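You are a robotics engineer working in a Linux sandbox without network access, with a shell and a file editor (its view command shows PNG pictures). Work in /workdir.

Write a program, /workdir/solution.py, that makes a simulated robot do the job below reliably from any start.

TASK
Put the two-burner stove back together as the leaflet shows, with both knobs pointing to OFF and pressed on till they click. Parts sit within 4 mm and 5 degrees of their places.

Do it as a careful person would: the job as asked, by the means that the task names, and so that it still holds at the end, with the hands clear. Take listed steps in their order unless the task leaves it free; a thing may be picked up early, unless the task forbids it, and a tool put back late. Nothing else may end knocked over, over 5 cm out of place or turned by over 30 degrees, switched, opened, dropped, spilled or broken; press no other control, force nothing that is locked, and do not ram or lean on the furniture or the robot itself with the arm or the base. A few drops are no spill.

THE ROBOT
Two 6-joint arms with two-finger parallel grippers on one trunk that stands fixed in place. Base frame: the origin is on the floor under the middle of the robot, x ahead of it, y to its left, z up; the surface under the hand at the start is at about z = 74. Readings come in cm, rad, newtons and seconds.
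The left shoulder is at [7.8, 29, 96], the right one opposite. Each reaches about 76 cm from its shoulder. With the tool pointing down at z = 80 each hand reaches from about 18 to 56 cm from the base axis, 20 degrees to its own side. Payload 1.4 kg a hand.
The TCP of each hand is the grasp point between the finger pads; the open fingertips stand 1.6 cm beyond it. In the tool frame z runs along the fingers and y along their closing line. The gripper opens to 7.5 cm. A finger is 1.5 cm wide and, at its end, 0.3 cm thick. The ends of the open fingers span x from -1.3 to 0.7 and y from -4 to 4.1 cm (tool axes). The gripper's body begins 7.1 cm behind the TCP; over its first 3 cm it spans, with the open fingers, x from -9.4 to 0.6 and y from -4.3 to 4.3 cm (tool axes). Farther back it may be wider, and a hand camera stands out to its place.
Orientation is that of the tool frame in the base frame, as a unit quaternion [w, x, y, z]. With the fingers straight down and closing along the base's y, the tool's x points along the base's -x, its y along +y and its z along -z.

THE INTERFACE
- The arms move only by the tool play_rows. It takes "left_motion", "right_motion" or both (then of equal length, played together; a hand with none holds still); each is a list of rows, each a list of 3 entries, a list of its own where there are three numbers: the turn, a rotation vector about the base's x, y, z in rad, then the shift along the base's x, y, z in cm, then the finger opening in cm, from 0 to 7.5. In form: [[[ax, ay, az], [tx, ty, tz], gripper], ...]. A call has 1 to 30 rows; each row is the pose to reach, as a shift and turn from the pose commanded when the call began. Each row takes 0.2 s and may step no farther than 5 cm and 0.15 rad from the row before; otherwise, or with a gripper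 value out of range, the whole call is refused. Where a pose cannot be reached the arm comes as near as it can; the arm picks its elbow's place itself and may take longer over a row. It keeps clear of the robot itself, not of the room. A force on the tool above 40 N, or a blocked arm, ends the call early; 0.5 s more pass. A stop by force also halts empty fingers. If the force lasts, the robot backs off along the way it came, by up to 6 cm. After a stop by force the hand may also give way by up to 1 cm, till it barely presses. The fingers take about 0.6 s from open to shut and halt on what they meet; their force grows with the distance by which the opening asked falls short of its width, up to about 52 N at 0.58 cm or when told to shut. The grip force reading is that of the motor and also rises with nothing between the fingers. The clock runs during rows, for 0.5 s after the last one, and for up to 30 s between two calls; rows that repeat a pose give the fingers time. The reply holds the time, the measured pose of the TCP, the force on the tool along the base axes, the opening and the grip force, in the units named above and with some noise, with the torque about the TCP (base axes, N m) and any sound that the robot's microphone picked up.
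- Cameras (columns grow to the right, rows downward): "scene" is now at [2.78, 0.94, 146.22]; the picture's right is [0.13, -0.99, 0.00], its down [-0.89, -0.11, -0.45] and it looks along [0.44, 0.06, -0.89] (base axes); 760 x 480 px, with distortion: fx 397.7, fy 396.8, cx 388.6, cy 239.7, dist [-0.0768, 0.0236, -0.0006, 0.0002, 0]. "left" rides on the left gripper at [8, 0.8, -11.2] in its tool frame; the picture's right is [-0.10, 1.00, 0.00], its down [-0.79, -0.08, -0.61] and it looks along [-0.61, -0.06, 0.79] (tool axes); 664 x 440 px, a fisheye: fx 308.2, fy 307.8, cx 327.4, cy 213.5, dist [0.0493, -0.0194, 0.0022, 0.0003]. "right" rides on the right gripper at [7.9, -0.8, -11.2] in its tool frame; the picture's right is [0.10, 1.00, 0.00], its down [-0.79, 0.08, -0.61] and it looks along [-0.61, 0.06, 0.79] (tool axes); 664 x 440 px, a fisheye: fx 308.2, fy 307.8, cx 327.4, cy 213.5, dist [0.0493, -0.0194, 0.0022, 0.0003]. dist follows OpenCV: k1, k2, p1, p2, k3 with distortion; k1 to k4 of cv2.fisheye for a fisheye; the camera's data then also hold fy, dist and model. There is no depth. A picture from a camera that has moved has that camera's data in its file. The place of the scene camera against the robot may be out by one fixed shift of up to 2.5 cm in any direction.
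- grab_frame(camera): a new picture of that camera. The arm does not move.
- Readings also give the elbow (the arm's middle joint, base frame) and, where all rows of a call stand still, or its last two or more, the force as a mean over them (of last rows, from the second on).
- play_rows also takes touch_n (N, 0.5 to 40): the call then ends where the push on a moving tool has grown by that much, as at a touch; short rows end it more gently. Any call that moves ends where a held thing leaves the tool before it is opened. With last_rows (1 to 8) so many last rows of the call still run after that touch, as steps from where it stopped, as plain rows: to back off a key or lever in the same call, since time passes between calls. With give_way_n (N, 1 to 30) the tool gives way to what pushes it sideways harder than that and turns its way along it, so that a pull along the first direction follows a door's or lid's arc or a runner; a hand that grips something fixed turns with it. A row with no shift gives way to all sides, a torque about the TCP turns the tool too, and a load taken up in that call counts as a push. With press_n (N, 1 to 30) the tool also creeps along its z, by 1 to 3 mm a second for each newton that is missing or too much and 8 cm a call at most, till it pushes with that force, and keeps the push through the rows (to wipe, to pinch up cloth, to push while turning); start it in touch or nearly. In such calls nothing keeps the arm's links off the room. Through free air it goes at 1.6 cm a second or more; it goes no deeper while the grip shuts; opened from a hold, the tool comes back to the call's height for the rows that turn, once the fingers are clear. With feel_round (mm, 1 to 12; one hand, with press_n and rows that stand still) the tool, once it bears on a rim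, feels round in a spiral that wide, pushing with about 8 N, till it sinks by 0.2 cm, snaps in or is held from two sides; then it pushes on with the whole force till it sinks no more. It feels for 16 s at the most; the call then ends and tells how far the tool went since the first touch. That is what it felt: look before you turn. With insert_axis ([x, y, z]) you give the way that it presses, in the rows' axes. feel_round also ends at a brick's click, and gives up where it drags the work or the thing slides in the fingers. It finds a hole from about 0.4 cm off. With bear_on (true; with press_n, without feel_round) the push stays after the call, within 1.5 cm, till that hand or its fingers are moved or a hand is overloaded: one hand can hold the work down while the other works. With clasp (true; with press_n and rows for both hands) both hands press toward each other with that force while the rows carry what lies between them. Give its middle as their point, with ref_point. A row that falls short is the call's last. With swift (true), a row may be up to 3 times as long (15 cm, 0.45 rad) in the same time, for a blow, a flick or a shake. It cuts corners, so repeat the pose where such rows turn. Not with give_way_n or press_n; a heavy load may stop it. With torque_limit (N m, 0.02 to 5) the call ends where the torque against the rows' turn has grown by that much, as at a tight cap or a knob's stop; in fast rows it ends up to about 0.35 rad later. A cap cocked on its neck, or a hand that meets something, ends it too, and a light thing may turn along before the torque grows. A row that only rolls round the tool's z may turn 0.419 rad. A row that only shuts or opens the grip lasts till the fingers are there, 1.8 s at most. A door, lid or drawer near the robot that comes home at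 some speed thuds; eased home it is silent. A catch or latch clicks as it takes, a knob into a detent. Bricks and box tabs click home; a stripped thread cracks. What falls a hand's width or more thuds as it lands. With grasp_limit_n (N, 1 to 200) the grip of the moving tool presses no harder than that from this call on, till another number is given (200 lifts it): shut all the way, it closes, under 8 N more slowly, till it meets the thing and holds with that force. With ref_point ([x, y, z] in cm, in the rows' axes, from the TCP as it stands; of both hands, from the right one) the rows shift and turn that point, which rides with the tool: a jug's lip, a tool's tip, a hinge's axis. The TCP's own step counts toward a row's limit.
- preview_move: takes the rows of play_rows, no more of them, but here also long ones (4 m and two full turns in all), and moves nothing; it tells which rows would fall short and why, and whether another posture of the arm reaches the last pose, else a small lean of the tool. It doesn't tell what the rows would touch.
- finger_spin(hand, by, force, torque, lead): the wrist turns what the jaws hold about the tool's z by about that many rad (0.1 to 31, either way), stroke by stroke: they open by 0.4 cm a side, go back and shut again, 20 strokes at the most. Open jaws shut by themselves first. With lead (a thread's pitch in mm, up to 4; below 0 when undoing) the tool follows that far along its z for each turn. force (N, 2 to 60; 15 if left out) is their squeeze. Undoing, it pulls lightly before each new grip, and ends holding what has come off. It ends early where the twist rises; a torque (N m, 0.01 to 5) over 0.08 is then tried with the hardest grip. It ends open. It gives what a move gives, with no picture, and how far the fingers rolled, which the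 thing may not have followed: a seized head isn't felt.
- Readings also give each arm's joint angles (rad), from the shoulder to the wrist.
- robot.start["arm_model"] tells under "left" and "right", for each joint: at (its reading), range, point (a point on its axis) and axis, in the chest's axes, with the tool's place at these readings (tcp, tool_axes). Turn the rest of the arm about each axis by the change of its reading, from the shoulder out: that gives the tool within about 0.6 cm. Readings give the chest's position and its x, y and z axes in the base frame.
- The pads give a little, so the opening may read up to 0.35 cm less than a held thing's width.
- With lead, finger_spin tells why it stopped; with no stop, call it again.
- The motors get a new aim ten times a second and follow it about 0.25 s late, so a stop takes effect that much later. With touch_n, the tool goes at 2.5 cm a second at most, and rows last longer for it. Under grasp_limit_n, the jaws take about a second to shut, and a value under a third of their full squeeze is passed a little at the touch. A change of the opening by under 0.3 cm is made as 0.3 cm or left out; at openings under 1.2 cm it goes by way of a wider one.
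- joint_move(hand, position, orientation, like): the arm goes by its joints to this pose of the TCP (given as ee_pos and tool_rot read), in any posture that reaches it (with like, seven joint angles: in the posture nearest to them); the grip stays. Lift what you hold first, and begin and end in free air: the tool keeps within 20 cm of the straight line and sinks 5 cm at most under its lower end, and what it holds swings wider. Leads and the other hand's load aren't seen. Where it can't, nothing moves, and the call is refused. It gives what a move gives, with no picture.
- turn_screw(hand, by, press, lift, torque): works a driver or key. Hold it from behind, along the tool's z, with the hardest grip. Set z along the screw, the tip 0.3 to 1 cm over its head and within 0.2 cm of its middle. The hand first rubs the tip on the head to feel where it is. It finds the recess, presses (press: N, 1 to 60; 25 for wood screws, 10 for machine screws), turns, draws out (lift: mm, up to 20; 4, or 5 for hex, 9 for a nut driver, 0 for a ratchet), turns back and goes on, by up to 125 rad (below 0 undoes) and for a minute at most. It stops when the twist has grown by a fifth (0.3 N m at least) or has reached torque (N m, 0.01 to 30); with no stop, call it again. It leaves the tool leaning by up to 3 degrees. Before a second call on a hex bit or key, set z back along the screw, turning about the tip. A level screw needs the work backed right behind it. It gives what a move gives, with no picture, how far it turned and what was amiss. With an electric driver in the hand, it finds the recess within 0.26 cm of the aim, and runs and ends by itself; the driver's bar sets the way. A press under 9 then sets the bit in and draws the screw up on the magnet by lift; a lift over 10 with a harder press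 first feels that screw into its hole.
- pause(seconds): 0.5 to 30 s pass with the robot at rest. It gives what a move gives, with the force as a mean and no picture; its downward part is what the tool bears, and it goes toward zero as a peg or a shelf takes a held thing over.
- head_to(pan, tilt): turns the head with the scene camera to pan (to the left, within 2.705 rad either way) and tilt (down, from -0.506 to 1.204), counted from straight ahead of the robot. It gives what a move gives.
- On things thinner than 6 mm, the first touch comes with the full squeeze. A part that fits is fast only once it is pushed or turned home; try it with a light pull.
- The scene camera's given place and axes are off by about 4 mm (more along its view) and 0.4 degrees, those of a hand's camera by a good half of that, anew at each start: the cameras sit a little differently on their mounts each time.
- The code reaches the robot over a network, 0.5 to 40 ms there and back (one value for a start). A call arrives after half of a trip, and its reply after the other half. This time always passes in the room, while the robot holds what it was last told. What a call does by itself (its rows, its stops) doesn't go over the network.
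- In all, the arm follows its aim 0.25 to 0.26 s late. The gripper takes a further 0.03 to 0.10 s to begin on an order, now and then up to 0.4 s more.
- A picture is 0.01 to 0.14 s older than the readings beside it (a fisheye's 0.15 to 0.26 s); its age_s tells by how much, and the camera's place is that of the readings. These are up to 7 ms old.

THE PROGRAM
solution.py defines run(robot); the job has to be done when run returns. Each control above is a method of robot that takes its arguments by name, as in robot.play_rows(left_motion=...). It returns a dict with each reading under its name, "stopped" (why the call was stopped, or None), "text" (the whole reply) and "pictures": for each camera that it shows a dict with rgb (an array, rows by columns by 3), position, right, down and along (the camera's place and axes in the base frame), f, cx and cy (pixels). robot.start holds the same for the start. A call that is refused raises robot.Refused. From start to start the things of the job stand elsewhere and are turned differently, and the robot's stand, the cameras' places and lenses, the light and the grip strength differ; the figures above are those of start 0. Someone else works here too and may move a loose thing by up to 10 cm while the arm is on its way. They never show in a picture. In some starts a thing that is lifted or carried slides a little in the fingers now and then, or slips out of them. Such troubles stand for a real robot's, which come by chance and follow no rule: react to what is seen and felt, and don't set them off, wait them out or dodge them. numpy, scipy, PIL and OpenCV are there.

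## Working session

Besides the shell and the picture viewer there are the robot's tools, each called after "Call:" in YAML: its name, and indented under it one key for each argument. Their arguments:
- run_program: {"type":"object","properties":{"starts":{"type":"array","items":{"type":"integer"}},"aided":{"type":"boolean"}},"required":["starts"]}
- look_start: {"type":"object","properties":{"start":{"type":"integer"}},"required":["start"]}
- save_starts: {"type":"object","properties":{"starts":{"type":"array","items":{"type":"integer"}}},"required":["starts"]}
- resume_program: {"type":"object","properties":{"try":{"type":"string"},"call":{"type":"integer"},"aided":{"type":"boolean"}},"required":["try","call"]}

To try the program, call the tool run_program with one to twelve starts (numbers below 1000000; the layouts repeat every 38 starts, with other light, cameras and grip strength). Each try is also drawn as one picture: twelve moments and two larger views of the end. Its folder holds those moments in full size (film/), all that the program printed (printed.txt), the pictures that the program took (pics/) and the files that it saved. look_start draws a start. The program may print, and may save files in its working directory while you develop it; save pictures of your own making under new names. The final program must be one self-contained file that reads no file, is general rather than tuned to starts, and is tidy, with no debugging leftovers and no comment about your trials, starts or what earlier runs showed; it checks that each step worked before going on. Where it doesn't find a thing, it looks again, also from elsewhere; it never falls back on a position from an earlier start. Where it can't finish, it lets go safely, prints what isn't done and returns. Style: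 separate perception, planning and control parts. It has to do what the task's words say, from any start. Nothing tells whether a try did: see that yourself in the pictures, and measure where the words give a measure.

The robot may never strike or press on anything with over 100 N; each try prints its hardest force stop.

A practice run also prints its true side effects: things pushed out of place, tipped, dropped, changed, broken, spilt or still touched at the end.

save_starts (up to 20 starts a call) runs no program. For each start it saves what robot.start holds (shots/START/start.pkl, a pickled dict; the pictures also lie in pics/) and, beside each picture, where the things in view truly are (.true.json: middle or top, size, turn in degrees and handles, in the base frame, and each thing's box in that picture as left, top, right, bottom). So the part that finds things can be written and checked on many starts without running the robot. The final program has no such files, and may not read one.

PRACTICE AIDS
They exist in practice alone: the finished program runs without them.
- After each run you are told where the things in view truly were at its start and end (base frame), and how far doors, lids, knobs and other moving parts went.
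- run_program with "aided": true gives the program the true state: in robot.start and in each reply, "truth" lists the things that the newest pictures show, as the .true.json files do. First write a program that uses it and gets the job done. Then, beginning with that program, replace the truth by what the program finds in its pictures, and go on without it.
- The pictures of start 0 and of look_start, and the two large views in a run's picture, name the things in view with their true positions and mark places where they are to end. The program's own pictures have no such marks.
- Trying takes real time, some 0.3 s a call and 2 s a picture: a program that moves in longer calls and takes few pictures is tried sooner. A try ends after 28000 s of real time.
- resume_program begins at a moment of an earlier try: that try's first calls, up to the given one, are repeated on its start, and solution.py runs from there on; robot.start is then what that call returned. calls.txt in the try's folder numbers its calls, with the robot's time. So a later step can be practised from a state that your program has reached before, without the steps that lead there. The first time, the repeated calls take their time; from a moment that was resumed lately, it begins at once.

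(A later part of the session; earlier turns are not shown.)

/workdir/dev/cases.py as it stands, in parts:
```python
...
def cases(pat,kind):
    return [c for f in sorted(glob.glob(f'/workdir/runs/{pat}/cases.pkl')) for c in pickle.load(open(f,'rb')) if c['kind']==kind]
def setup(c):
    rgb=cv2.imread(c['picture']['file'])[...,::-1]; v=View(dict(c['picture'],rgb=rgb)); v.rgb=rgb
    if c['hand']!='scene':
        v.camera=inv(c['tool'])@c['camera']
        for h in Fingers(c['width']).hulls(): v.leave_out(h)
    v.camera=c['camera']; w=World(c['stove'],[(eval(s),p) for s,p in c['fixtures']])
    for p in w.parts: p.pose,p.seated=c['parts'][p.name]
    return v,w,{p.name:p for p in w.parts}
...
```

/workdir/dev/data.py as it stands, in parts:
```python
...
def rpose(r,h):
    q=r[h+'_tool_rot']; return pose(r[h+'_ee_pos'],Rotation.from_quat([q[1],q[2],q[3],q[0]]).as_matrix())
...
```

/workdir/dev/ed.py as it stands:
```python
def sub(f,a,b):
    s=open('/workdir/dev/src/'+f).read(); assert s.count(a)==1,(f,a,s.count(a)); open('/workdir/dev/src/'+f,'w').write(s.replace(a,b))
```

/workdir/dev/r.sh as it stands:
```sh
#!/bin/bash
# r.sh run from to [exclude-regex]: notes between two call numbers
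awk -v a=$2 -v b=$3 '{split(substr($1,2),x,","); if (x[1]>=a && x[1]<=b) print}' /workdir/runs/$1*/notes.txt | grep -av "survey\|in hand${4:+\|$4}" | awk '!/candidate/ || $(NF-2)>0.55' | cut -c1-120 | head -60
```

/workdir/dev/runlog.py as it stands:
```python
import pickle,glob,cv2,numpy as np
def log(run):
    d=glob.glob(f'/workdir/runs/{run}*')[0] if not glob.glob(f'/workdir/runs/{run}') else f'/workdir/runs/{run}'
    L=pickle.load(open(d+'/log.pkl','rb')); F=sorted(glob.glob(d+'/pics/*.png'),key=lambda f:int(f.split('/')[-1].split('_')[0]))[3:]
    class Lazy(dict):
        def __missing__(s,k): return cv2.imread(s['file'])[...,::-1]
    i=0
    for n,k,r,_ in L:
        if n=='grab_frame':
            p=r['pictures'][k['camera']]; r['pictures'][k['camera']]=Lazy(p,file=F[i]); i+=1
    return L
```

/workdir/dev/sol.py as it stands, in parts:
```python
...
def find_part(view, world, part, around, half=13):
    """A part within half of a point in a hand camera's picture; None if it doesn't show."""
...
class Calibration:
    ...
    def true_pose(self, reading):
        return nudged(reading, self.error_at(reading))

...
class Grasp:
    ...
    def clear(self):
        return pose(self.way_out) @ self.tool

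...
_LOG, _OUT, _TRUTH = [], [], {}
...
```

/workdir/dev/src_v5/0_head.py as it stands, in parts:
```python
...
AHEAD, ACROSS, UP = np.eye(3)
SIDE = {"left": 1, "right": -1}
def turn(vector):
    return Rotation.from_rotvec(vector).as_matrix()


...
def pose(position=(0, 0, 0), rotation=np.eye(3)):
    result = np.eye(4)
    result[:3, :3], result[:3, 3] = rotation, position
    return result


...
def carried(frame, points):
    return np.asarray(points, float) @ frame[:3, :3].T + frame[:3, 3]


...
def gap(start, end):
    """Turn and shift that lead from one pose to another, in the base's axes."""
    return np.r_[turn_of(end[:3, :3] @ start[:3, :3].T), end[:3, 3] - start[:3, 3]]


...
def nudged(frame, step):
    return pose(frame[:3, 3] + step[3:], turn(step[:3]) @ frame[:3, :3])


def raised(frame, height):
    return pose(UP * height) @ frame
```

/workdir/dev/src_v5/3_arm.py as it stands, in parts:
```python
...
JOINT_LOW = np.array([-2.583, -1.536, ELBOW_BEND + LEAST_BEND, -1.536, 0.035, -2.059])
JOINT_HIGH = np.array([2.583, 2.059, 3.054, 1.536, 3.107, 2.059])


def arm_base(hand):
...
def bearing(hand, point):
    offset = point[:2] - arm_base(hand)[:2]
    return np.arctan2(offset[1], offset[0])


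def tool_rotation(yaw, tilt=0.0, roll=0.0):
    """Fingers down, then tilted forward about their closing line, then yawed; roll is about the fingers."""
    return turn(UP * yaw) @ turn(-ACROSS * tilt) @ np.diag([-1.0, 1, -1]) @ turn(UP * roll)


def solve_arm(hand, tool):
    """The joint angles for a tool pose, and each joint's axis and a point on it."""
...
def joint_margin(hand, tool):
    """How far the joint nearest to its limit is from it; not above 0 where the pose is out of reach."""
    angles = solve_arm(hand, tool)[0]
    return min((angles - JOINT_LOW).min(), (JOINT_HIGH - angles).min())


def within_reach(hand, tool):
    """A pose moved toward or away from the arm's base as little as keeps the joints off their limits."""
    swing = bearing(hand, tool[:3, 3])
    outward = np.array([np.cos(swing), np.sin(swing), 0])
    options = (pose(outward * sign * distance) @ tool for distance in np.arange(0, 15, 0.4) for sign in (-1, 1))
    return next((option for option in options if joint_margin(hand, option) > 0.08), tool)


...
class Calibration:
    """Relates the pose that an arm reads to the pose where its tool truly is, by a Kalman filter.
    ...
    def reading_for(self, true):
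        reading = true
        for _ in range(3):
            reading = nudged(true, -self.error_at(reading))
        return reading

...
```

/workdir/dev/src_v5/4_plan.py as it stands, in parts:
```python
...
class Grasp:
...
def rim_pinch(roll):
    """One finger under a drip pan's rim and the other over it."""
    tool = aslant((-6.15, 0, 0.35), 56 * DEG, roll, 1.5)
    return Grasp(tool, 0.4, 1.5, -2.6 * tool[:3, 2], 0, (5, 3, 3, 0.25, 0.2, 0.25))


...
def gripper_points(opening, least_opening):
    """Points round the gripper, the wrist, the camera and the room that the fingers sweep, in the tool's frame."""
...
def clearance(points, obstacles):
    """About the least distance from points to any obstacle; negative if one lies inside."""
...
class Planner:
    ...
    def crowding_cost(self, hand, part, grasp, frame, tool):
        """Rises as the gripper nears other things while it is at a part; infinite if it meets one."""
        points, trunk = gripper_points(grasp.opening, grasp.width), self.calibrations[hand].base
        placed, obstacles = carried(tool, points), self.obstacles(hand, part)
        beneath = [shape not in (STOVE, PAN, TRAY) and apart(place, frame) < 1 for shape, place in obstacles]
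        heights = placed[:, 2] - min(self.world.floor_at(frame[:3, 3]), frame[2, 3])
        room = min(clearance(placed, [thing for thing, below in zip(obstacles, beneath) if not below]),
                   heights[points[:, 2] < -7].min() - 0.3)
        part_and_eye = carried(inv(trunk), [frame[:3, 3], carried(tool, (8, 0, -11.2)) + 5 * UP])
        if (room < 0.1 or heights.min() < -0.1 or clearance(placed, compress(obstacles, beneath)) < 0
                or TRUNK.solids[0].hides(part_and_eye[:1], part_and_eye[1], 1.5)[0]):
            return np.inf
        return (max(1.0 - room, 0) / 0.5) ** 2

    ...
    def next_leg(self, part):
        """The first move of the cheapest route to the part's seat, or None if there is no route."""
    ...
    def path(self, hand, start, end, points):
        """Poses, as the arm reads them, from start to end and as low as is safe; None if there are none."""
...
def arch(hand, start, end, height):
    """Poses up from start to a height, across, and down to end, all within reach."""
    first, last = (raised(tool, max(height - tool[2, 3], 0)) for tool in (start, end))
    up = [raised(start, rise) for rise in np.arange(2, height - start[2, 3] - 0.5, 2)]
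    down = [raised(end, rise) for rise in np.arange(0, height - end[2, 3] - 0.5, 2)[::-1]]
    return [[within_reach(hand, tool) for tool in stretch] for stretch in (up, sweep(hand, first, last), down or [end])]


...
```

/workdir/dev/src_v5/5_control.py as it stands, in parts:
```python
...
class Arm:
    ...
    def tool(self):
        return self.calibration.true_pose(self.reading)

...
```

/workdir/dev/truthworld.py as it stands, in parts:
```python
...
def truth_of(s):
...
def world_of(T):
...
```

```bash
cd /workdir/dev; python - <<'E'
from ed import sub
sub('3_arm.py','''    """A pose moved toward or away from the arm's base as little as keeps the joints off their limits."""
    swing = bearing(hand, tool[:3, 3])
    outward = np.array([np.cos(swing), np.sin(swing), 0])
    options = (pose(outward * sign * distance) @ tool for distance in np.arange(0, 15, 0.4) for sign in (-1, 1))
    return next((option for option in options if joint_margin(hand, option) > 0.08), tool)
''','''    """A pose shifted along the arm and tipped outward as little as keeps the joints off their limits."""
    outward = turn(UP * bearing(hand, tool[:3, 3])) @ AHEAD
    options = (nudged(tool, np.r_[np.cross(outward, UP) * tip, outward * shift]) for tip, shift in CONCESSIONS)
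    return next((option for option in options if joint_margin(hand, option) > 0.08), tool)
''')
sub('3_arm.py','''2.059, 3.054, 1.536, 3.107, 2.059])
''','''2.059, 3.054, 1.536, 3.107, 2.059])
CONCESSIONS = sorted(product(np.arange(9) * 0.1, np.arange(-30, 31) * 0.5), key=lambda way: 40 * way[0] + abs(way[1]))
''')
sub('4_plan.py','''    return Grasp(tool, 0.4, 1.5, -2.6 * tool[:3, 2], 0,''','''    return Grasp(tool, 0.4, 1.5, np.array([-2.4, 0, 1.15]), 0,''')
sub('4_plan.py','''        room = min(clearance(placed, [thing for thing, below in zip(obstacles, beneath) if not below]),
''','''        withdrawn = carried(tool @ inv(grasp.tool) @ grasp.clear, points[points[:, 2] < -7])
        room = min(clearance(np.vstack([placed, withdrawn]), [thing for thing, below in zip(obstacles, beneath) if not below]),
''')
E
./build.sh; cat truthworld.py; python - <<'E'
import sys; sys.path.insert(0,'/workdir/dev')
from data import *
import time
for run,h,c in (('022_start23','left',60),('022_start45','right',101)):
    T=rpose(log(run)[c][2],h)
    spot = np.array([14, 50 * SIDE[h], 99]); end = pose(spot, tool_rotation(bearing(h, spot)))
    t=time.time(); A=sum(arch(h,T,end,95),[]); print(time.time()-t)
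    for a in A: print(a[:3,3],solve_arm(h,a)[0],round(joint_margin(h,a),2))
E
```

```text
import json,glob
from data import *
def truth_of(s):
    T={}
    def add(t): T.setdefault((t['name'],t['centre'][1]>sy if t['name'] in('pan support','drip pan','stove knob') else 0),t)
    D=[]
    for f in glob.glob(f'/workdir/shots/{s}/pics/*.true.json'):
        d=json.load(open(f)); D+=d if isinstance(d,list) else d.get('things',d)
    for run in glob.glob(f'/workdir/runs/0*_start{s}/log.pkl'):
        try: D+=[t for e in [e for e in pickle.load(open(run,'rb')) if e[0]=='grab_frame'][:1] for t in e[2].get('truth') or []]
        except Exception: pass
    sy=next(t for t in D if t['name']=='two-burner stove')['centre'][1]
    for t in D: add(t)
    return T
def world_of(T):
    w=World(tpose(T['two-burner stove',0]))
    for n,sg in (('blue stove tray',-1),('green stove tray',1)):
        t=T.get((n,0)); w.fixtures.append((TRAY,upright(np.r_[t['centre'][:2],74],(t['yaw']+90)*DEG) if t else upright(np.r_[w.stove[:2,3]+(3,43*sg),74])))
    t=T.get(('stove leaflet',0)); w.fixtures.append((LEAFLET,upright(np.r_[t['centre'][:2],76.6],(t['yaw']+90)*DEG)@pose((-10,0,0)) if t else w.stove@pose((21,0,-3.6))))
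    for p in w.parts:
        n=next(k for k,v in NAMES.items() if v is p.shape); t=T.get((n,p.side=='left' if p.shape in (PAN,SUPPORT,KNOB) else 0))
        if t: p.pose=upright(np.r_[t['centre'][:2],max(w.floor_at(np.array(t['centre'])),t['centre'][2]-p.shape.height/2-.1)],(t.get('yaw',0)+90)*DEG)
    return w
def plan_all(w,level=3,cal=None):
    P=Planner(w,cal or {h:Calibration(h) for h in SIDE}); out=[]
    for p in w.parts:
        for _ in range(3 if p.pose is not None else 0):
            l=P.next_leg(p)
            if l is None: out.append(f'{p.name} NO ROUTE {p.pose[:3,3]} {yaw_of(p.pose)/DEG:.0f}'); break
            tilt=np.arccos(-l.grasp.tool[2,2])/DEG
            if l.cost>level or l.sliding: out.append(f"{p.name[0]}-{p.name.split()[-1]} {l.hand[0]} {'F' if l.final else 'S' if l.sliding else 'R'} c{l.cost:.1f} t{tilt:.0f}"+(f" wall {l.grasp.shove}" if isinstance(p.shape,Socket) and l.grasp.width<2 else '')+f" d{norm((p.pose[:3,3]-arm_base(l.hand))[:2]):.1f}")
            p.pose=l.target
            if l.final: break
        p.pose=w.stove@p.seat; p.seated=True
    return out
if __name__=='__main__':
    import sys
    for s in sys.argv[1:]: print(s,' | '.join(plan_all(world_of(truth_of(int(s))),4)))
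0.10629630088806152
[26.1   6.62 88.56] [-1.24  0.79  1.52  1.45  2.47 -0.65] 0.08
[26.43  6.24 90.56] [-1.24  0.71  1.53  1.45  2.5  -0.69] 0.08
[26.75  5.86 92.56] [-1.25  0.65  1.53  1.46  2.53 -0.73] 0.08
[27.73  4.72 95.  ] [-1.25  0.56  1.53  1.41  2.6  -0.79] 0.13
[29.87  7.63 95.21] [-1.13  0.54  1.53  1.42  2.53 -0.69] 0.12
[31.65 10.71 95.42] [-1.01  0.54  1.51  1.44  2.46 -0.6 ] 0.1
[30.47 15.44 95.63] [-0.91  0.44  1.63  1.45  2.38 -0.56] 0.08
[34.06 17.17 95.84] [-0.77  0.49  1.52  1.44  2.34 -0.48] 0.1
[34.69 20.46 96.05] [-0.65  0.43  1.56  1.41  2.3  -0.44] 0.13
[33.48 24.06 96.26] [-0.53  0.4   1.6   1.45  2.22 -0.4 ] 0.08
[34.83 26.96 96.47] [-0.4   0.4   1.55  1.44  2.18 -0.35] 0.09
[34.37 30.08 96.68] [-0.27  0.36  1.58  1.42  2.13 -0.32] 0.11
[33.58 33.07 96.89] [-0.15  0.31  1.61  1.41  2.09 -0.29] 0.13
[32.48 35.89 97.11] [-0.02  0.27  1.64  1.39  2.04 -0.26] 0.14
[31.11 38.51 97.32] [ 0.1   0.23  1.67  1.38  1.99 -0.24] 0.16
[29.48 40.9  97.53] [ 0.23  0.19  1.69  1.37  1.94 -0.21] 0.17
[27.64 43.05 97.74] [ 0.37  0.15  1.72  1.36  1.89 -0.18] 0.18
[25.61 44.93 97.95] [ 0.5   0.11  1.74  1.35  1.84 -0.15] 0.18
[23.44 46.52 98.16] [ 0.63  0.08  1.76  1.35  1.79 -0.12] 0.19
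[21.15 47.83 98.37] [ 0.77  0.04  1.78  1.35  1.73 -0.09] 0.19
[18.8  48.85 98.58] [ 0.91  0.01  1.8   1.35  1.68 -0.06] 0.19
[16.4  49.57 98.79] [ 1.05 -0.02  1.82  1.35  1.63 -0.03] 0.18
[14. 50. 99.] [ 1.19 -0.05  1.83  1.36  1.57 -0.  ] 0.18
[14. 50. 99.] [ 1.19 -0.05  1.83  1.36  1.57 -0.  ] 0.18
0.04035139083862305
[ 37.46 -27.31  82.27] [0.45 0.88 1.57 1.22 0.7  0.6 ] 0.32
[ 37.46 -27.31  84.27] [0.45 0.84 1.56 1.27 0.7  0.6 ] 0.27
[ 37.46 -27.31  86.27] [0.45 0.79 1.54 1.33 0.7  0.6 ] 0.21
[ 37.46 -27.31  88.27] [0.45 0.76 1.52 1.39 0.7  0.6 ] 0.15
[ 37.46 -27.31  90.27] [0.45 0.72 1.49 1.45 0.7  0.6 ] 0.09
[ 37.46 -27.31  92.27] [0.45 0.64 1.53 1.44 0.67 0.64] 0.1
[ 37.46 -27.31  94.27] [0.46 0.56 1.55 1.43 0.64 0.68] 0.11
[ 37.46 -27.31  95.  ] [0.46 0.55 1.54 1.45 0.64 0.68] 0.08
[ 34.86 -30.17  95.29] [0.37 0.47 1.63 1.46 0.73 0.61] 0.08
[ 36.   -32.92  95.57] [0.25 0.46 1.58 1.42 0.78 0.52] 0.11
[ 33.92 -35.31  95.86] [0.15 0.43 1.6  1.46 0.87 0.46] 0.08
[ 33.6  -37.91  96.14] [0.03 0.4  1.58 1.43 0.92 0.4 ] 0.1
[ 32.09 -40.13  96.43] [-0.08  0.35  1.62  1.41  0.98  0.36] 0.13
[ 30.42 -42.14  96.71] [-0.19  0.29  1.65  1.39  1.04  0.32] 0.15
[ 28.61 -43.94  97.  ] [-0.31  0.24  1.68  1.37  1.1   0.28] 0.17
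[ 26.67 -45.51  97.29] [-0.43  0.19  1.71  1.36  1.17  0.24] 0.18
[ 24.64 -46.84  97.57] [-0.55  0.14  1.74  1.35  1.23  0.2 ] 0.19
[ 22.55 -47.94  97.86] [-0.67  0.1   1.76  1.34  1.3   0.16] 0.19
[ 20.41 -48.8   98.14] [-0.79  0.05  1.78  1.34  1.36  0.12] 0.19
[ 18.26 -49.43  98.43] [-0.92  0.02  1.8   1.34  1.43  0.08] 0.19
[ 16.11 -49.83  98.71] [-1.06 -0.02  1.82  1.35  1.5   0.04] 0.19
[ 14. -50.  99.] [-1.19 -0.05  1.83  1.36  1.57  0.  ] 0.18
[ 14. -50.  99.] [-1.19 -0.05  1.83  1.36  1.57  0.  ] 0.18
```

```bash
cd /workdir/dev; python - <<'E'
from ed import sub
sub('3_arm.py','np.arange(9) * 0.1,','np.arange(14) * 0.05,')
E
./build.sh; cat > pathtest.py <<'E'
from truthworld import *
import sys,time
def worst(h,start,aims):
    m=9; last=start
    for a in aims:
        st=gap(last,a)
        m=min(m,min(joint_margin(h,nudged(last,st*s)) for s in (0.5,1))); last=a
    return m
def parkend(h):
    spot = np.array([14, 50 * SIDE[h], 99]); return pose(spot, tool_rotation(bearing(h, spot)))
for s in sys.argv[1:]:
    w=world_of(truth_of(int(s))); P=Planner(w,{h:Calibration(h) for h in SIDE}); out=[]; t0=time.time(); tot=0
    for p in w.parts:
        for _ in range(3 if p.pose is not None else 0):
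            l=P.next_leg(p)
            if l is None: out.append(f'{p.name} NO ROUTE'); break
            tot+=l.cost
            h=l.hand; pts=gripper_points(l.grasp.opening,l.grasp.opening); C=P.calibrations[h]
            a=raised(l.source@l.grasp.clear,4); b=raised(l.target@l.grasp.tool,8); c=raised(l.target@l.grasp.clear,3)
            old=p.pose
            for name,(u,v) in dict(go=(parkend(h),a),carry=(raised(l.source@l.grasp.tool,3),b)).items():
                if name=='carry': p.pose=None
                A=P.path(h,u,v,pts)
                if A is None: out.append(f'{p.name} {name} none')
                elif (m:=worst(h,within_reach(h,C.reading_for(u)),A))<0.03: out.append(f'{p.name} {name} {m:.2f}')
            for name,u in dict(park1=a,park2=c).items():
                u=within_reach(h,u)
                if (m:=worst(h,u,sum(arch(h,u,parkend(h),95),[])))<0.03: out.append(f'{p.name} {name} {m:.2f}')
            if l.cost>6: out.append(f'{p.name} c{l.cost:.1f}')
            p.pose=l.target
            if l.final: break
        p.pose=w.stove@p.seat; p.seated=True
    print(s,f'{time.time()-t0:.0f}s total {tot:.1f}',' | '.join(out),flush=True)
E
(python pathtest.py 0 1 2 3 4 5 6 7 8 9 10 11 12 13 14 15 16 17 18 19 20 21 22 23 24 25 > /tmp/pt.txt 2>&1 &) ; ./r.sh 022_start41 225 520 "stove|servo" | cut -c1-150 | head -120
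```

```text
[229,53]       T small flame ring [45.2, -19.8, 84.1] 1
[229,53]   follow Socket [-0.53 -0.26 -0.01  0.06 -0.04 -0.06] 0.65 0.76
[229,53]   stove [ 0.06  0.   -0.02 -0.01 -0.04  0.08] 0.66 0.41
[229,53]   servo [0.27 0.27 0.01 0.01 0.06 0.01]
[232,54]       T small flame ring [45.2, -19.8, 82.8] 1
[232,54]   follow Socket [ 0.3   0.02  0.03 -0.01  0.06  0.04] 0.78 0.76
[232,54]   stove [ 0.01  0.01 -0.    0.   -0.02  0.01] 0.68 0.39
[232,54]   down [ 0.04 -0.23  0.03 -0.03 -0.02 -0.12] [-2.6, -0.8, 1.3]
[237,55]   stove [-0.04  0.   -0.06 -0.01  0.   -0.06] 0.69 0.49
[237,55]   follow Socket [ 0.05  1.91  0.   -0.24 -0.04 -0.  ] 0.80 1.00
[237,55]   seat small flame ring [ 0.05  1.91  0.   -0.24 -0.04 -0.  ]
[237,55] == large burner cap right final cost 0.72 tilt 21.00 w 6.20 0.00 yaws -30.00 32.10
[240,56]   candidate large burner cap [ 36.76 -41.21  74.84] 0.81 1.00 1.06
[240,56]   seen [ 0.    0.    0.   -0.15 -0.05  0.04]
[243,57]   follow Cap [-0.17  0.49 -0.   -0.05 -0.07 -0.05] 0.68 1.00
[243,57]   seen [ 0.    0.    0.   -0.2  -0.12 -0.01]
[245,57]   at it [-0.09  0.01 -0.27  0.03 -0.11 -0.03]
[246,57]   grip width 6.08 6.20
[249,58]       T large burner cap [37.3, -41.7, 77.7] 1
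[249,58]   follow Cap [-0.25  0.74  0.08  0.03  0.02  0.01] 0.71 0.72
[253,59]       T large burner cap [44.6, 4.2, 90.6] 0
[253,59]   follow Cap [-0.19  0.17 -0.15  0.1  -0.04  0.01] 0.84 0.73
[253,59]   stove [ 0.11 -0.09 -0.01 -0.08  0.03  0.02] 0.70 0.35
[257,60]       T large burner cap [44.6, 4.2, 84.6] 0
[257,60]   follow Cap [ 0.07  0.   -0.02  0.02  0.    0.  ] 0.73 0.72
[257,60]   stove [-0.11 -0.06  0.01  0.    0.    0.01] 0.72 0.23
[257,60]   servo [ 0.41 -0.11 -0.01 -0.03  0.02  0.04]
[260,61]       T large burner cap [44.6, 4.2, 83.6] 0
[260,61]   follow Cap [-0.39  0.56  0.04 -0.06 -0.02  0.05] 0.64 0.72
[260,61]   stove [-0.05  0.01  0.03  0.04  0.02  0.01] 0.72 0.23
[260,61]   down [-0.48  0.32  0.13 -0.03 -0.03 -0.01] [3.2, 2.5, 5.7]
[265,62]   stove [-0.04  0.04 -0.03 -0.02 -0.04 -0.07] 0.74 0.25
[265,62]   follow Cap [-0.4  -0.04  0.   -0.09 -0.    0.  ] 0.56 0.97
[265,62]   seat large burner cap [-0.4  -0.04  0.   -0.09 -0.    0.  ]
[265,62] == small burner cap left rest cost 1.46 tilt 0.00 w 5.00 0.00 yaws -90.14 -42.90
[271,63]   candidate small burner cap [34.48 22.77 74.92] 0.64 1.00 2.68
[271,63]   seen [ 0.    0.   -0.   -0.01  0.02  0.12]
[274,64]   follow Cap [ 0.59 -0.56 -0.19 -0.06 -0.01 -0.16] 0.63 1.00
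[274,64]   seen [ 0.    0.   -0.   -0.07  0.01 -0.04]
[276,64]   at it [ 0.15 -0.07  0.12  0.05 -0.05  0.02]
[277,64]   grip width 4.86 5.00
[280,65]       T small burner cap [35.8, 22.1, 77.8] 0
[280,65]   follow Cap [ 0.98 -0.1   0.    0.09 -0.07 -0.04] 0.76 0.66
[281,65]    !! play_rows stopped in row 8 (left hand): the held thing left the tool []
[281,65] SETBACK stopped in row 8 (left hand): the held thing left the tool; the commanded pose i 0.00
[288,66]       T small burner cap [33.7, 18.0, 74.9] 15
[288,66] scene 0.00 0.73 [-0.25  0.07  0.02 -0.01 -0.01 -0.08]
[288,66] == small burner cap right final cost 4.32 tilt 21.00 w 5.00 0.00 yaws 90.29 17.10
[292,67]   candidate small burner cap [32.62 19.17 74.84] 0.68 0.38 3.28
[292,67]   seen [ 0.    0.   -0.   -0.14  0.38  0.44]
[296,68]   follow Cap [0. 0. 0. 0. 0. 0.] 0.00 0.00
[296,68]   candidate small burner cap [27.35 28.73 75.44] 0.64 0.27 5.03
[296,68]   candidate small burner cap [27.35 30.49 74.94] 0.79 0.05 1.04
[296,68] SETBACK it isn't where it was 6.58
[303,69] scene 0.00 0.73 [-0.25  0.08  0.02 -0.01 -0.01 -0.08]
[305,70] scene 0.00 0.73 [-0.24  0.08  0.02 -0.01 -0.01 -0.08]
[307,71] scene 0.50 0.73 [-0.29 -0.   -0.02  0.19 -0.14  0.08]
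[309,72] scene -0.50 0.73 [-0.17  0.16  0.02 -0.16  0.21 -0.2 ]
[315,74]   candidate small burner cap [ 56.52 -65.24  75.02] 0.57 0.32 0.95
[340,81]   candidate small burner cap [33.15 18.78 73.85] 0.76 0.69 9.06
```

```bash
cd /workdir/dev; ./r.sh 022_start41 340 620 "stove|servo" | cut -c1-150 | head -70; cat mont.py; python mont.py 022_start41 2 1 - 66 67 68 81 82 118
```

```text
[340,81]   candidate small burner cap [33.15 18.78 73.85] 0.76 0.69 9.06
[340,81] == small burner cap left rest cost 5.62 tilt 27.00 w 5.00 0.00 yaws -89.24 -42.90
[343,82] SETBACK it isn't where it was 6.60
[350,83] scene 0.00 0.73 [-0.25  0.08  0.01 -0.01 -0.02 -0.09]
[352,84] scene 0.00 0.73 [-0.25  0.08  0.02 -0.01 -0.01 -0.09]
[354,85] scene 0.50 0.73 [-0.28 -0.01 -0.01  0.19 -0.14  0.07]
[356,86] scene -0.50 0.73 [-0.16  0.16  0.03 -0.16  0.21 -0.2 ]
[362,88]   candidate small burner cap [ 56.35 -65.09  74.95] 0.56 0.47 1.92
[362,88]   candidate small burner cap [ 57.09 -65.69  74.34] 0.76 0.17 0.50
[362,88]   candidate small burner cap [ 56.67 -65.33  74.79] 0.67 0.30 4.01
[362,88] == small burner cap right final cost 9.59 tilt 36.00 w 5.00 0.00 yaws -15.22 2.10
[365,89] SETBACK it isn't where it was 6.58
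[371,90] scene 0.00 0.73 [-0.22  0.07  0.03 -0.01 -0.01 -0.08]
[373,91] scene 0.00 0.73 [-0.23  0.08  0.03 -0.01 -0.01 -0.09]
[375,92] scene 0.50 0.73 [-0.24  0.01  0.01  0.18 -0.13  0.09]
[377,93] scene -0.50 0.73 [-0.16  0.18  0.02 -0.17  0.21 -0.19]
[383,95]   candidate small burner cap [ 56.49 -65.21  74.97] 0.58 0.44 1.99
[383,95]   candidate small burner cap [ 57.26 -65.82  74.45] 0.72 0.29 1.28
[383,95]   candidate small burner cap [ 56.78 -65.45  74.79] 0.61 0.34 2.19
[408,102]   candidate small burner cap [33.11 18.82 73.85] 0.75 0.69 9.30
[408,102] == small burner cap left rest cost 7.49 tilt 27.00 w 5.00 0.00 yaws -88.89 -42.90
[411,103] SETBACK it isn't where it was 6.60
[418,104] scene 0.00 0.73 [-0.24  0.05  0.01 -0.01 -0.02 -0.09]
[420,105] scene 0.00 0.73 [-0.22  0.05  0.02 -0.01 -0.01 -0.09]
[422,106] scene 0.50 0.73 [-0.26  0.    0.01  0.18 -0.14  0.08]
[424,107] scene -0.50 0.73 [-0.17  0.18  0.03 -0.17  0.2  -0.2 ]
[430,109]   candidate small burner cap [ 57.45 -65.98  74.32] 0.65 0.25 1.40
[430,109]   candidate small burner cap [ 56.8  -65.46  74.7 ] 0.59 0.31 2.27
[455,116]   candidate small burner cap [33.1  18.85 73.88] 0.75 0.68 9.13
[455,116] == small burner cap left rest cost 9.63 tilt 27.00 w 5.00 0.00 yaws -89.04 -42.90
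[458,117]   candidate small burner cap [32.47 18.67 74.61] 0.61 0.96 15.23
[458,117]   seen [ 6.12 -0.66 -0.08 -0.64 -0.18  0.73]
[465,118]   follow Cap [ 0.71  0.1   0.2  -0.1  -0.16 -0.07] 0.55 0.87
[465,118]   seen [ 6.83 -0.52 -0.07 -0.74 -0.34  0.66]
[471,118]    !! play_rows stopped in row 2 (left hand): the force on the tool changed by as much as was asked []
[471,118]   at it [ 3.48  0.31  0.71 -0.32  0.52  1.77]
[472,118]   grip width 0.00 5.00
[472,118] SETBACK the fingers have missed it 0.00
[479,119] scene 0.00 0.73 [-0.25  0.08  0.02 -0.01 -0.02 -0.09]
[479,119] == small burner cap left rest cost 6.24 tilt 12.00 w 5.00 0.00 yaws 90.96 2.10
[482,120]   candidate small burner cap [32.67 19.46 73.7 ] 0.60 0.51 3.16
[482,120] SETBACK it isn't where it was 6.60
[488,121] scene 0.00 0.73 [-0.25  0.08  0.01 -0.01 -0.02 -0.09]
[490,122] scene 0.00 0.73 [-0.24  0.09  0.02 -0.01 -0.02 -0.08]
[492,123] scene 0.50 0.74 [-0.27  0.01  0.01  0.18 -0.14  0.08]
[494,124] scene -0.50 0.73 [-0.17  0.17  0.02 -0.16  0.2  -0.21]
[500,126]   candidate small burner cap [ 56.59 -65.26  74.85] 0.63 0.29 3.00
[500,126]   candidate small burner cap [ 57.29 -65.81  74.36] 0.71 0.17 0.90
[500,126]   candidate small burner cap [ 56.74 -65.4   74.74] 0.65 0.41 2.64
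[500,126] == small burner cap right rest cost 7.88 tilt 44.00 w 5.00 0.00 yaws 0.21 47.10
[503,127] SETBACK it isn't where it was 6.58
[509,128] scene 0.00 0.73 [-0.23  0.09  0.02 -0.02 -0.01 -0.07]
[511,129] scene 0.00 0.73 [-0.23  0.08  0.01 -0.02 -0.01 -0.07]
[513,130] scene 0.50 0.73 [-0.26  0.    0.    0.18 -0.14  0.09]
[515,131] scene -0.50 0.73 [-0.16  0.18  0.02 -0.15  0.21 -0.2 ]
[521,133]   candidate small burner cap [ 57.93 -52.7   75.63] 0.56 0.53 6.90
[521,133]   candidate small burner cap [ 57.16 -65.58  74.16] 0.81 0.12 0.07
[546,140]   candidate small burner cap [33.15 18.86 73.79] 0.75 0.67 8.70
[546,140] == small burner cap left rest cost 11.75 tilt 27.00 w 5.00 0.00 yaws -89.26 -72.90
[549,141] SETBACK it isn't where it was 6.60
import cv2,numpy as np,sys,glob,pickle
# usage: mont.py run cols scale crop(x0,y0,x1,y1|-) ids...   (ids = picture numbers as in notes.txt)
run,cols,sc,crop=sys.argv[1],int(sys.argv[2]),float(sys.argv[3]),sys.argv[4]
from runlog import log; L=log(run)
P=[(k['camera'],r['pictures'][k['camera']]) for n,k,r,_ in L if n=='grab_frame']
ims=[]
for i in sys.argv[5:]:
    cam,im=P[int(i)]; im=im['rgb'][...,::-1]
    im=np.ascontiguousarray(im[::-1,::-1]) if cam!='scene' else cv2.resize(im,(664,440))
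    if crop!='-':
        x0,y0,x1,y1=map(int,crop.split(',')); im=im[y0:y1,x0:x1]
    im=cv2.resize(im,None,fx=sc,fy=sc,interpolation=cv2.INTER_CUBIC if sc>1 else cv2.INTER_AREA)
    cv2.putText(im,i,(5,18),0,0.6,(0,255,255),2); ims.append(im)
while len(ims)%cols: ims.append(ims[0]*0)
cv2.imwrite('/tmp/a.png',np.vstack([np.hstack(ims[i:i+cols]) for i in range(0,len(ims),cols)]))
```

View /tmp/a.png

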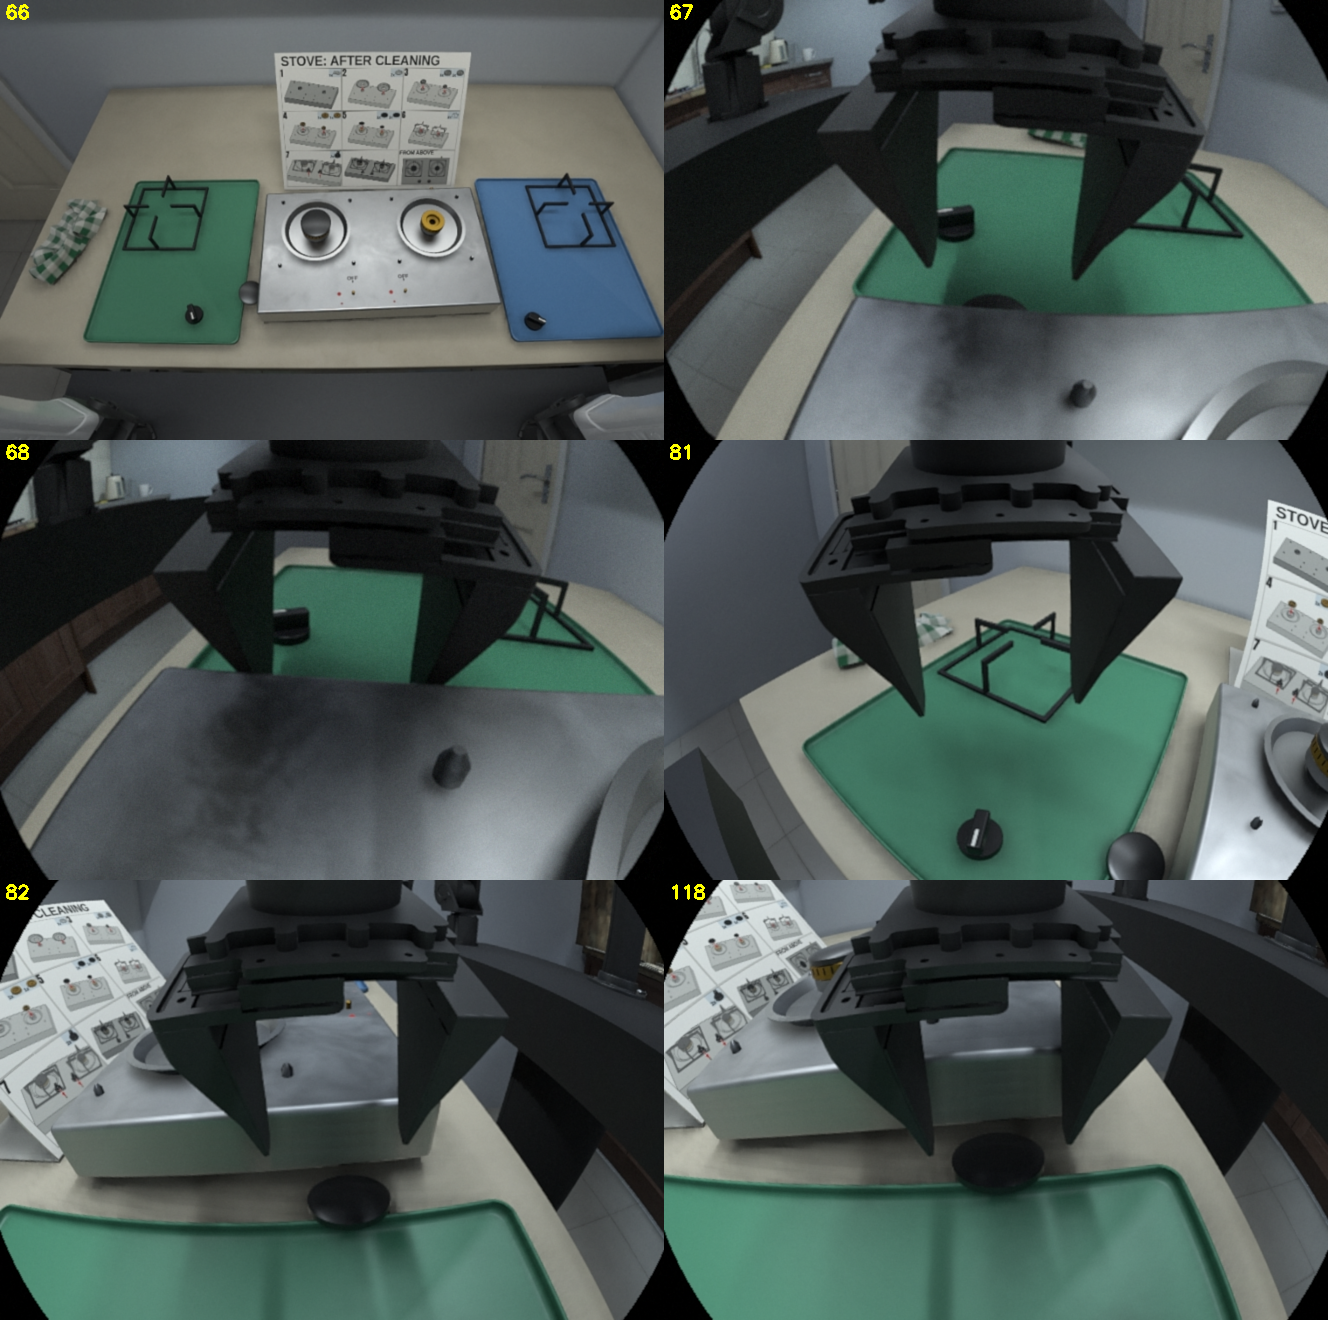

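```bash
cd /workdir/dev; cat replay.py cases.py /tmp/fv.py; cat /tmp/pt.txt; ls ../runs/*/cases.pkl
```

```text
"""replay.py run... : re-run a try's own program on its logged replies and save the perception cases."""
import sys,glob,pickle,types,os,numpy as np
from runlog import log
def replay(run):
    d=f'/workdir/runs/{run}'; L=log(run); m=types.ModuleType('m'); sys.modules['m']=m
    exec(compile(open(d+'/solution.py').read(),'old','exec'),m.__dict__)
    key={m.STOVE:'STOVE',m.TRAY:'TRAY',m.LEAFLET:'LEAFLET',m.PAN:'PAN',m.SUPPORT:'SUPPORT',m.KNOB:'KNOB'}
    for n in ('CUP','RING','CAP'):
        for s in m.SIDE: key[getattr(m,n)[s]]=f"{n}['{s}']"
    class R:
        i=0; pic=-1; last=None; Refused=RuntimeError
        start=pickle.load(open(d+'/start.pkl' if os.path.exists(d+'/start.pkl') else f"/workdir/shots/{run.split('start')[1]}/start.pkl",'rb'))
        def __getattr__(s,n):
            def f(**k):
                if R.i>=len(L) or L[R.i][0]!=n: raise KeyboardInterrupt(f'diverged at {R.i}')
                r=L[R.i][2]; R.i+=1
                if n=='grab_frame': R.pic+=1; R.picture=dict(r['pictures'][k['camera']]); R.cam=k['camera']; R.truth=r.get('truth')
                else: R.last=r
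                return r
            return f
    job=m.Job(R()); C=[]
    def grab(kind,view,**k):
        w=job.world
        C.append(dict(kind=kind,run=run,pic=R.pic,picture=R.picture,camera=view.camera.copy(),hand=R.cam,truth=R.truth,reading=job.arms[R.cam].reading if R.cam!='scene' else None,
            tool=job.arms[R.cam].tool if R.cam!='scene' else None,doubt=job.arms[R.cam].doubt if R.cam!='scene' else None,width=R.last.get(R.cam+'_gripper_width'),stove=w.stove.copy(),fixtures=[(key[s],p) for s,p in w.fixtures],
            parts={p.name:(None if p.pose is None else p.pose.copy(),p.seated) for p in w.parts},**k))
    fp,fo,su=m.find_part,m.follow_part,m.survey
    def find_part(view,world,part,*a,**k):
        grab('find',view,name=part.name,args=a); r=fp(view,world,part,*a,**k); C[-1]['result']=r; return r
    def follow_part(view,shape,expected,doubt,blockers=(),pivot=None):
        grab('follow',view,shape=key[shape],expected=expected,prior=doubt,blockers=[(key[s],p) for s,p in blockers],pivot=pivot); r=fo(view,shape,expected,doubt,blockers,pivot); C[-1]['result']=r; return r
    def survey(view,world,wanted):
        grab('survey',view,names=[p.name for p in wanted]); return su(view,world,wanted)
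    m.find_part,m.follow_part,m.survey=find_part,follow_part,survey
    co=m.Arm.correct
    def correct(arm,view,correction,left):
        cam=correction@view.camera; true=correction@arm.tool
        s=m.fit(view,m.alone(m.STOVE),np.linalg.inv(correction)@job.world.stove,m.spread(2,2,1,1),[(p.shape,np.linalg.inv(correction)@p.pose) for p in job.world.parts if p.pose is not None],arm.tool[:3,3],(2,2))
        if s.score: C.append(dict(kind='cal',run=run,pic=R.pic,hand=arm.hand,reading=arm.reading,true=job.world.stove@np.linalg.inv(s.pose)@arm.tool,cov=s.covariance,score=s.score,width=arm.width,model=arm.tool,joints=R.last[arm.hand+'_joint angles']))
        co(arm,view,correction,left)
    m.Arm.correct=correct
    try: job.run()
    except (KeyboardInterrupt,Exception) as e: print(run,R.i,len(L),repr(e)[:80])
    pickle.dump(C,open(d+'/cases.pkl','wb'))
if __name__=='__main__':
    for r in sys.argv[1:]: replay(r)
import pickle,glob,cv2
from data import *
def cases(pat,kind):
    return [c for f in sorted(glob.glob(f'/workdir/runs/{pat}/cases.pkl')) for c in pickle.load(open(f,'rb')) if c['kind']==kind]
def setup(c):
    rgb=cv2.imread(c['picture']['file'])[...,::-1]; v=View(dict(c['picture'],rgb=rgb)); v.rgb=rgb
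    if c['hand']!='scene':
        v.camera=inv(c['tool'])@c['camera']
        for h in Fingers(c['width']).hulls(): v.leave_out(h)
    v.camera=c['camera']; w=World(c['stove'],[(eval(s),p) for s,p in c['fixtures']])
    for p in w.parts: p.pose,p.seated=c['parts'][p.name]
    return v,w,{p.name:p for p in w.parts}
def true_pose(c,shape,near):
    """truth of the nearest thing of this shape, moved into the program's frame by the stove"""
    s0=pickle.load(open(f"/workdir/runs/{c['run']}/log.pkl",'rb')) if False else None
    if c['run'] not in _ST: _ST[c['run']]=next(t for n,k,r,_ in log(c['run']) for t in r.get('truth') or [] if t['name']=='two-burner stove')
    st=tpose(_ST[c['run']]); off=c['stove'][:3,3]-st[:3,3]
    o=[(np.array(t['centre'])-UP*shape.height/2+off,t) for t in c['truth'] or [] if NAMES.get(t['name']) is shape]
    return min(o,key=lambda a:norm(a[0]-near)) if o else (np.full(3,np.nan),{})
_ST={}
import sys; sys.path.insert(0,'/workdir/dev')
from cases import *
n=0
for c in cases('01[69]_*','find'):
    v,w,P=setup(c); p=P[c['name']]
    if not isinstance(p.shape,Socket): continue
    r=find_part(v,w,p,*c['args']); n+=1; o=c['result']
    if (r is None)!=(o is None) or r is not None and apart(r,o)>.3:
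        print(c['run'],c['pic'],c['name'],'old',None if o is None else o[:3,3],'new',None if r is None else r[:3,3],'true',true_pose(c,p.shape,c['args'][0])[0])
print(n)
0 10s total 17.5 
1 22s total 24.1 
../runs/013_start0/cases.pkl
../runs/014_start10/cases.pkl
../runs/014_start11/cases.pkl
../runs/014_start12/cases.pkl
../runs/014_start13/cases.pkl
../runs/014_start2/cases.pkl
../runs/014_start3/cases.pkl
../runs/014_start5/cases.pkl
../runs/014_start6/cases.pkl
../runs/016_start10/cases.pkl
../runs/016_start11/cases.pkl
../runs/016_start14/cases.pkl
../runs/016_start15/cases.pkl
../runs/016_start16/cases.pkl
../runs/016_start3/cases.pkl
../runs/016_start4/cases.pkl
../runs/016_start6/cases.pkl
../runs/019_start16/cases.pkl
../runs/019_start22/cases.pkl
../runs/019_start25/cases.pkl
```

```bash
cd /workdir/dev; tail -n +12 /tmp/bash_jobs.1000/a86a55987e9a/stdout; cat /tmp/bash_jobs.1000/a86a55987e9a/stderr; env | grep -i -E "thread|omp|blas"; nproc
```

```text
0 10s total 17.5 
1 22s total 24.1 
2 46s total 30.9 
3 46s total 18.1 
4 18s total 28.5 
5 29s total 22.6 
6 47s total 26.8 
7 34s total 19.8 
8 44s total 34.7 large burner cup c6.8
9 11s total 20.5 
10 20s total 17.7 
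11 26s total 22.3 
12 16s total 25.8 
13 9s total 21.6 
14 36s total 26.4 
15 47s total 32.7 large burner cup c9.8
16 59s total 49.5 large burner cup c9.7 | small flame ring c14.6
17 15s total 25.2 
18 9s total 23.7 left knob c6.6
19 9s total 20.7 
20 27s total 19.8 
21 35s total 27.7 
22 17s total 25.7 
23 10s total 23.3 
24 14s total 23.5 small burner cup c6.8
25 29s total 27.8 

real	11m4.538s
user	10m53.083s
sys	0m1.967s
2
```

```bash
cd /workdir/dev; cat > /tmp/lean.py <<'E'
import sys,time; sys.path.insert(0,'/workdir/dev')
from cases import *
import sol
for c in cases('022_start41','find'):
    if c['pic'] not in (67,81,82,103,117,120,141,80,88,95): continue
    v,w,P=setup(c); p=P[c['name']]; sol._OUT.clear(); t=time.time()
    r=find_part(v,w,p,*c['args'])
    print(c['pic'],c['args'],'->',None if r is None else (r[:3,3],r[:3,2]),'true',true_pose(c,p.shape,c['args'][0])[0],f'{time.time()-t:.1f}s')
    if c['pic'] in (82,120): print('\n'.join(sol._OUT))
E
python /tmp/lean.py
```

```text
67 (array([32.76, 18.78, 74.4 ]),) -> (array([32.62, 19.17, 74.84]), array([0., 0., 1.])) true [32.74 18.64 74.7 ] 0.4s
80 (array([40.94, -7.19, 80.6 ]), 20) -> None true [32.74 18.64 74.7 ] 4.1s
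81 (array([36.41, 34.67, 74.8 ]), 20) -> (array([33.15, 18.78, 73.85]), array([ 0.01, -0.16,  0.99])) true [32.74 18.64 74.7 ] 0.4s
82 (array([33.15, 18.78, 73.85]),) -> None true [32.74 18.64 74.7 ] 4.1s
[0,-1]   candidate small burner cap [32.52 18.86 74.72] 0.47 1.00 10.83
[0,-1]   candidate small burner cap [32.44 18.33 74.28] 0.45 0.82 12.41
[0,-1]   candidate small burner cap [32.38 17.82 73.83] 0.23 0.74 1.67
[0,-1]   candidate small burner cap [25.05 21.39 73.18] 0.21 1.00 1.11
[0,-1]   candidate small burner cap [32.53 18.93 74.77] 0.46 1.00 10.20
[0,-1]   candidate small burner cap [31.49 19.9  80.81] 0.24 0.83 2.34
[0,-1]   candidate small burner cap [32.55 19.21 75.02] 0.39 1.00 7.85
[0,-1]   candidate small burner cap [29.75 26.63 80.78] 0.24 0.72 1.33
88 (array([ 39.49, -49.27,  74.8 ]), 20) -> (array([ 56.67, -65.33,  74.79]), array([0., 0., 1.])) true [32.74 18.64 74.7 ] 1.9s
95 (array([ 39.49, -49.27,  74.8 ]), 20) -> None true [32.74 18.64 74.7 ] 2.8s
103 (array([33.11, 18.82, 73.85]),) -> None true [32.74 18.64 74.7 ] 4.0s
117 (array([33.1 , 18.85, 73.88]),) -> (array([32.47, 18.67, 74.61]), array([-0.  , -0.26,  0.96])) true [32.74 18.64 74.7 ] 0.4s
120 (array([32.36, 18.51, 74.54]),) -> None true [32.74 18.64 74.7 ] 3.4s
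[0,-1]   candidate small burner cap [32.67 19.46 73.7 ] 0.60 0.51 3.16
[0,-1]   candidate small burner cap [24.79 22.3  74.2 ] 0.33 0.62 1.26
[0,-1]   candidate small burner cap [25.05 21.95 74.71] 0.34 0.61 0.79
[0,-1]   candidate small burner cap [25.37 21.52 75.33] 0.36 0.58 1.60
[0,-1]   candidate small burner cap [44.78 25.17 81.66] 0.53 0.35 4.94
[0,-1]   candidate small burner cap [25.65 21.11 75.88] 0.35 0.58 2.39
[0,-1]   candidate small burner cap [25.09 21.9  74.79] 0.35 0.61 1.04
[0,-1]   candidate small burner cap [30.47 11.15 82.66] 0.19 0.85 0.51
141 (array([33.15, 18.86, 73.79]),) -> None true [32.74 18.64 74.7 ] 4.0s
```

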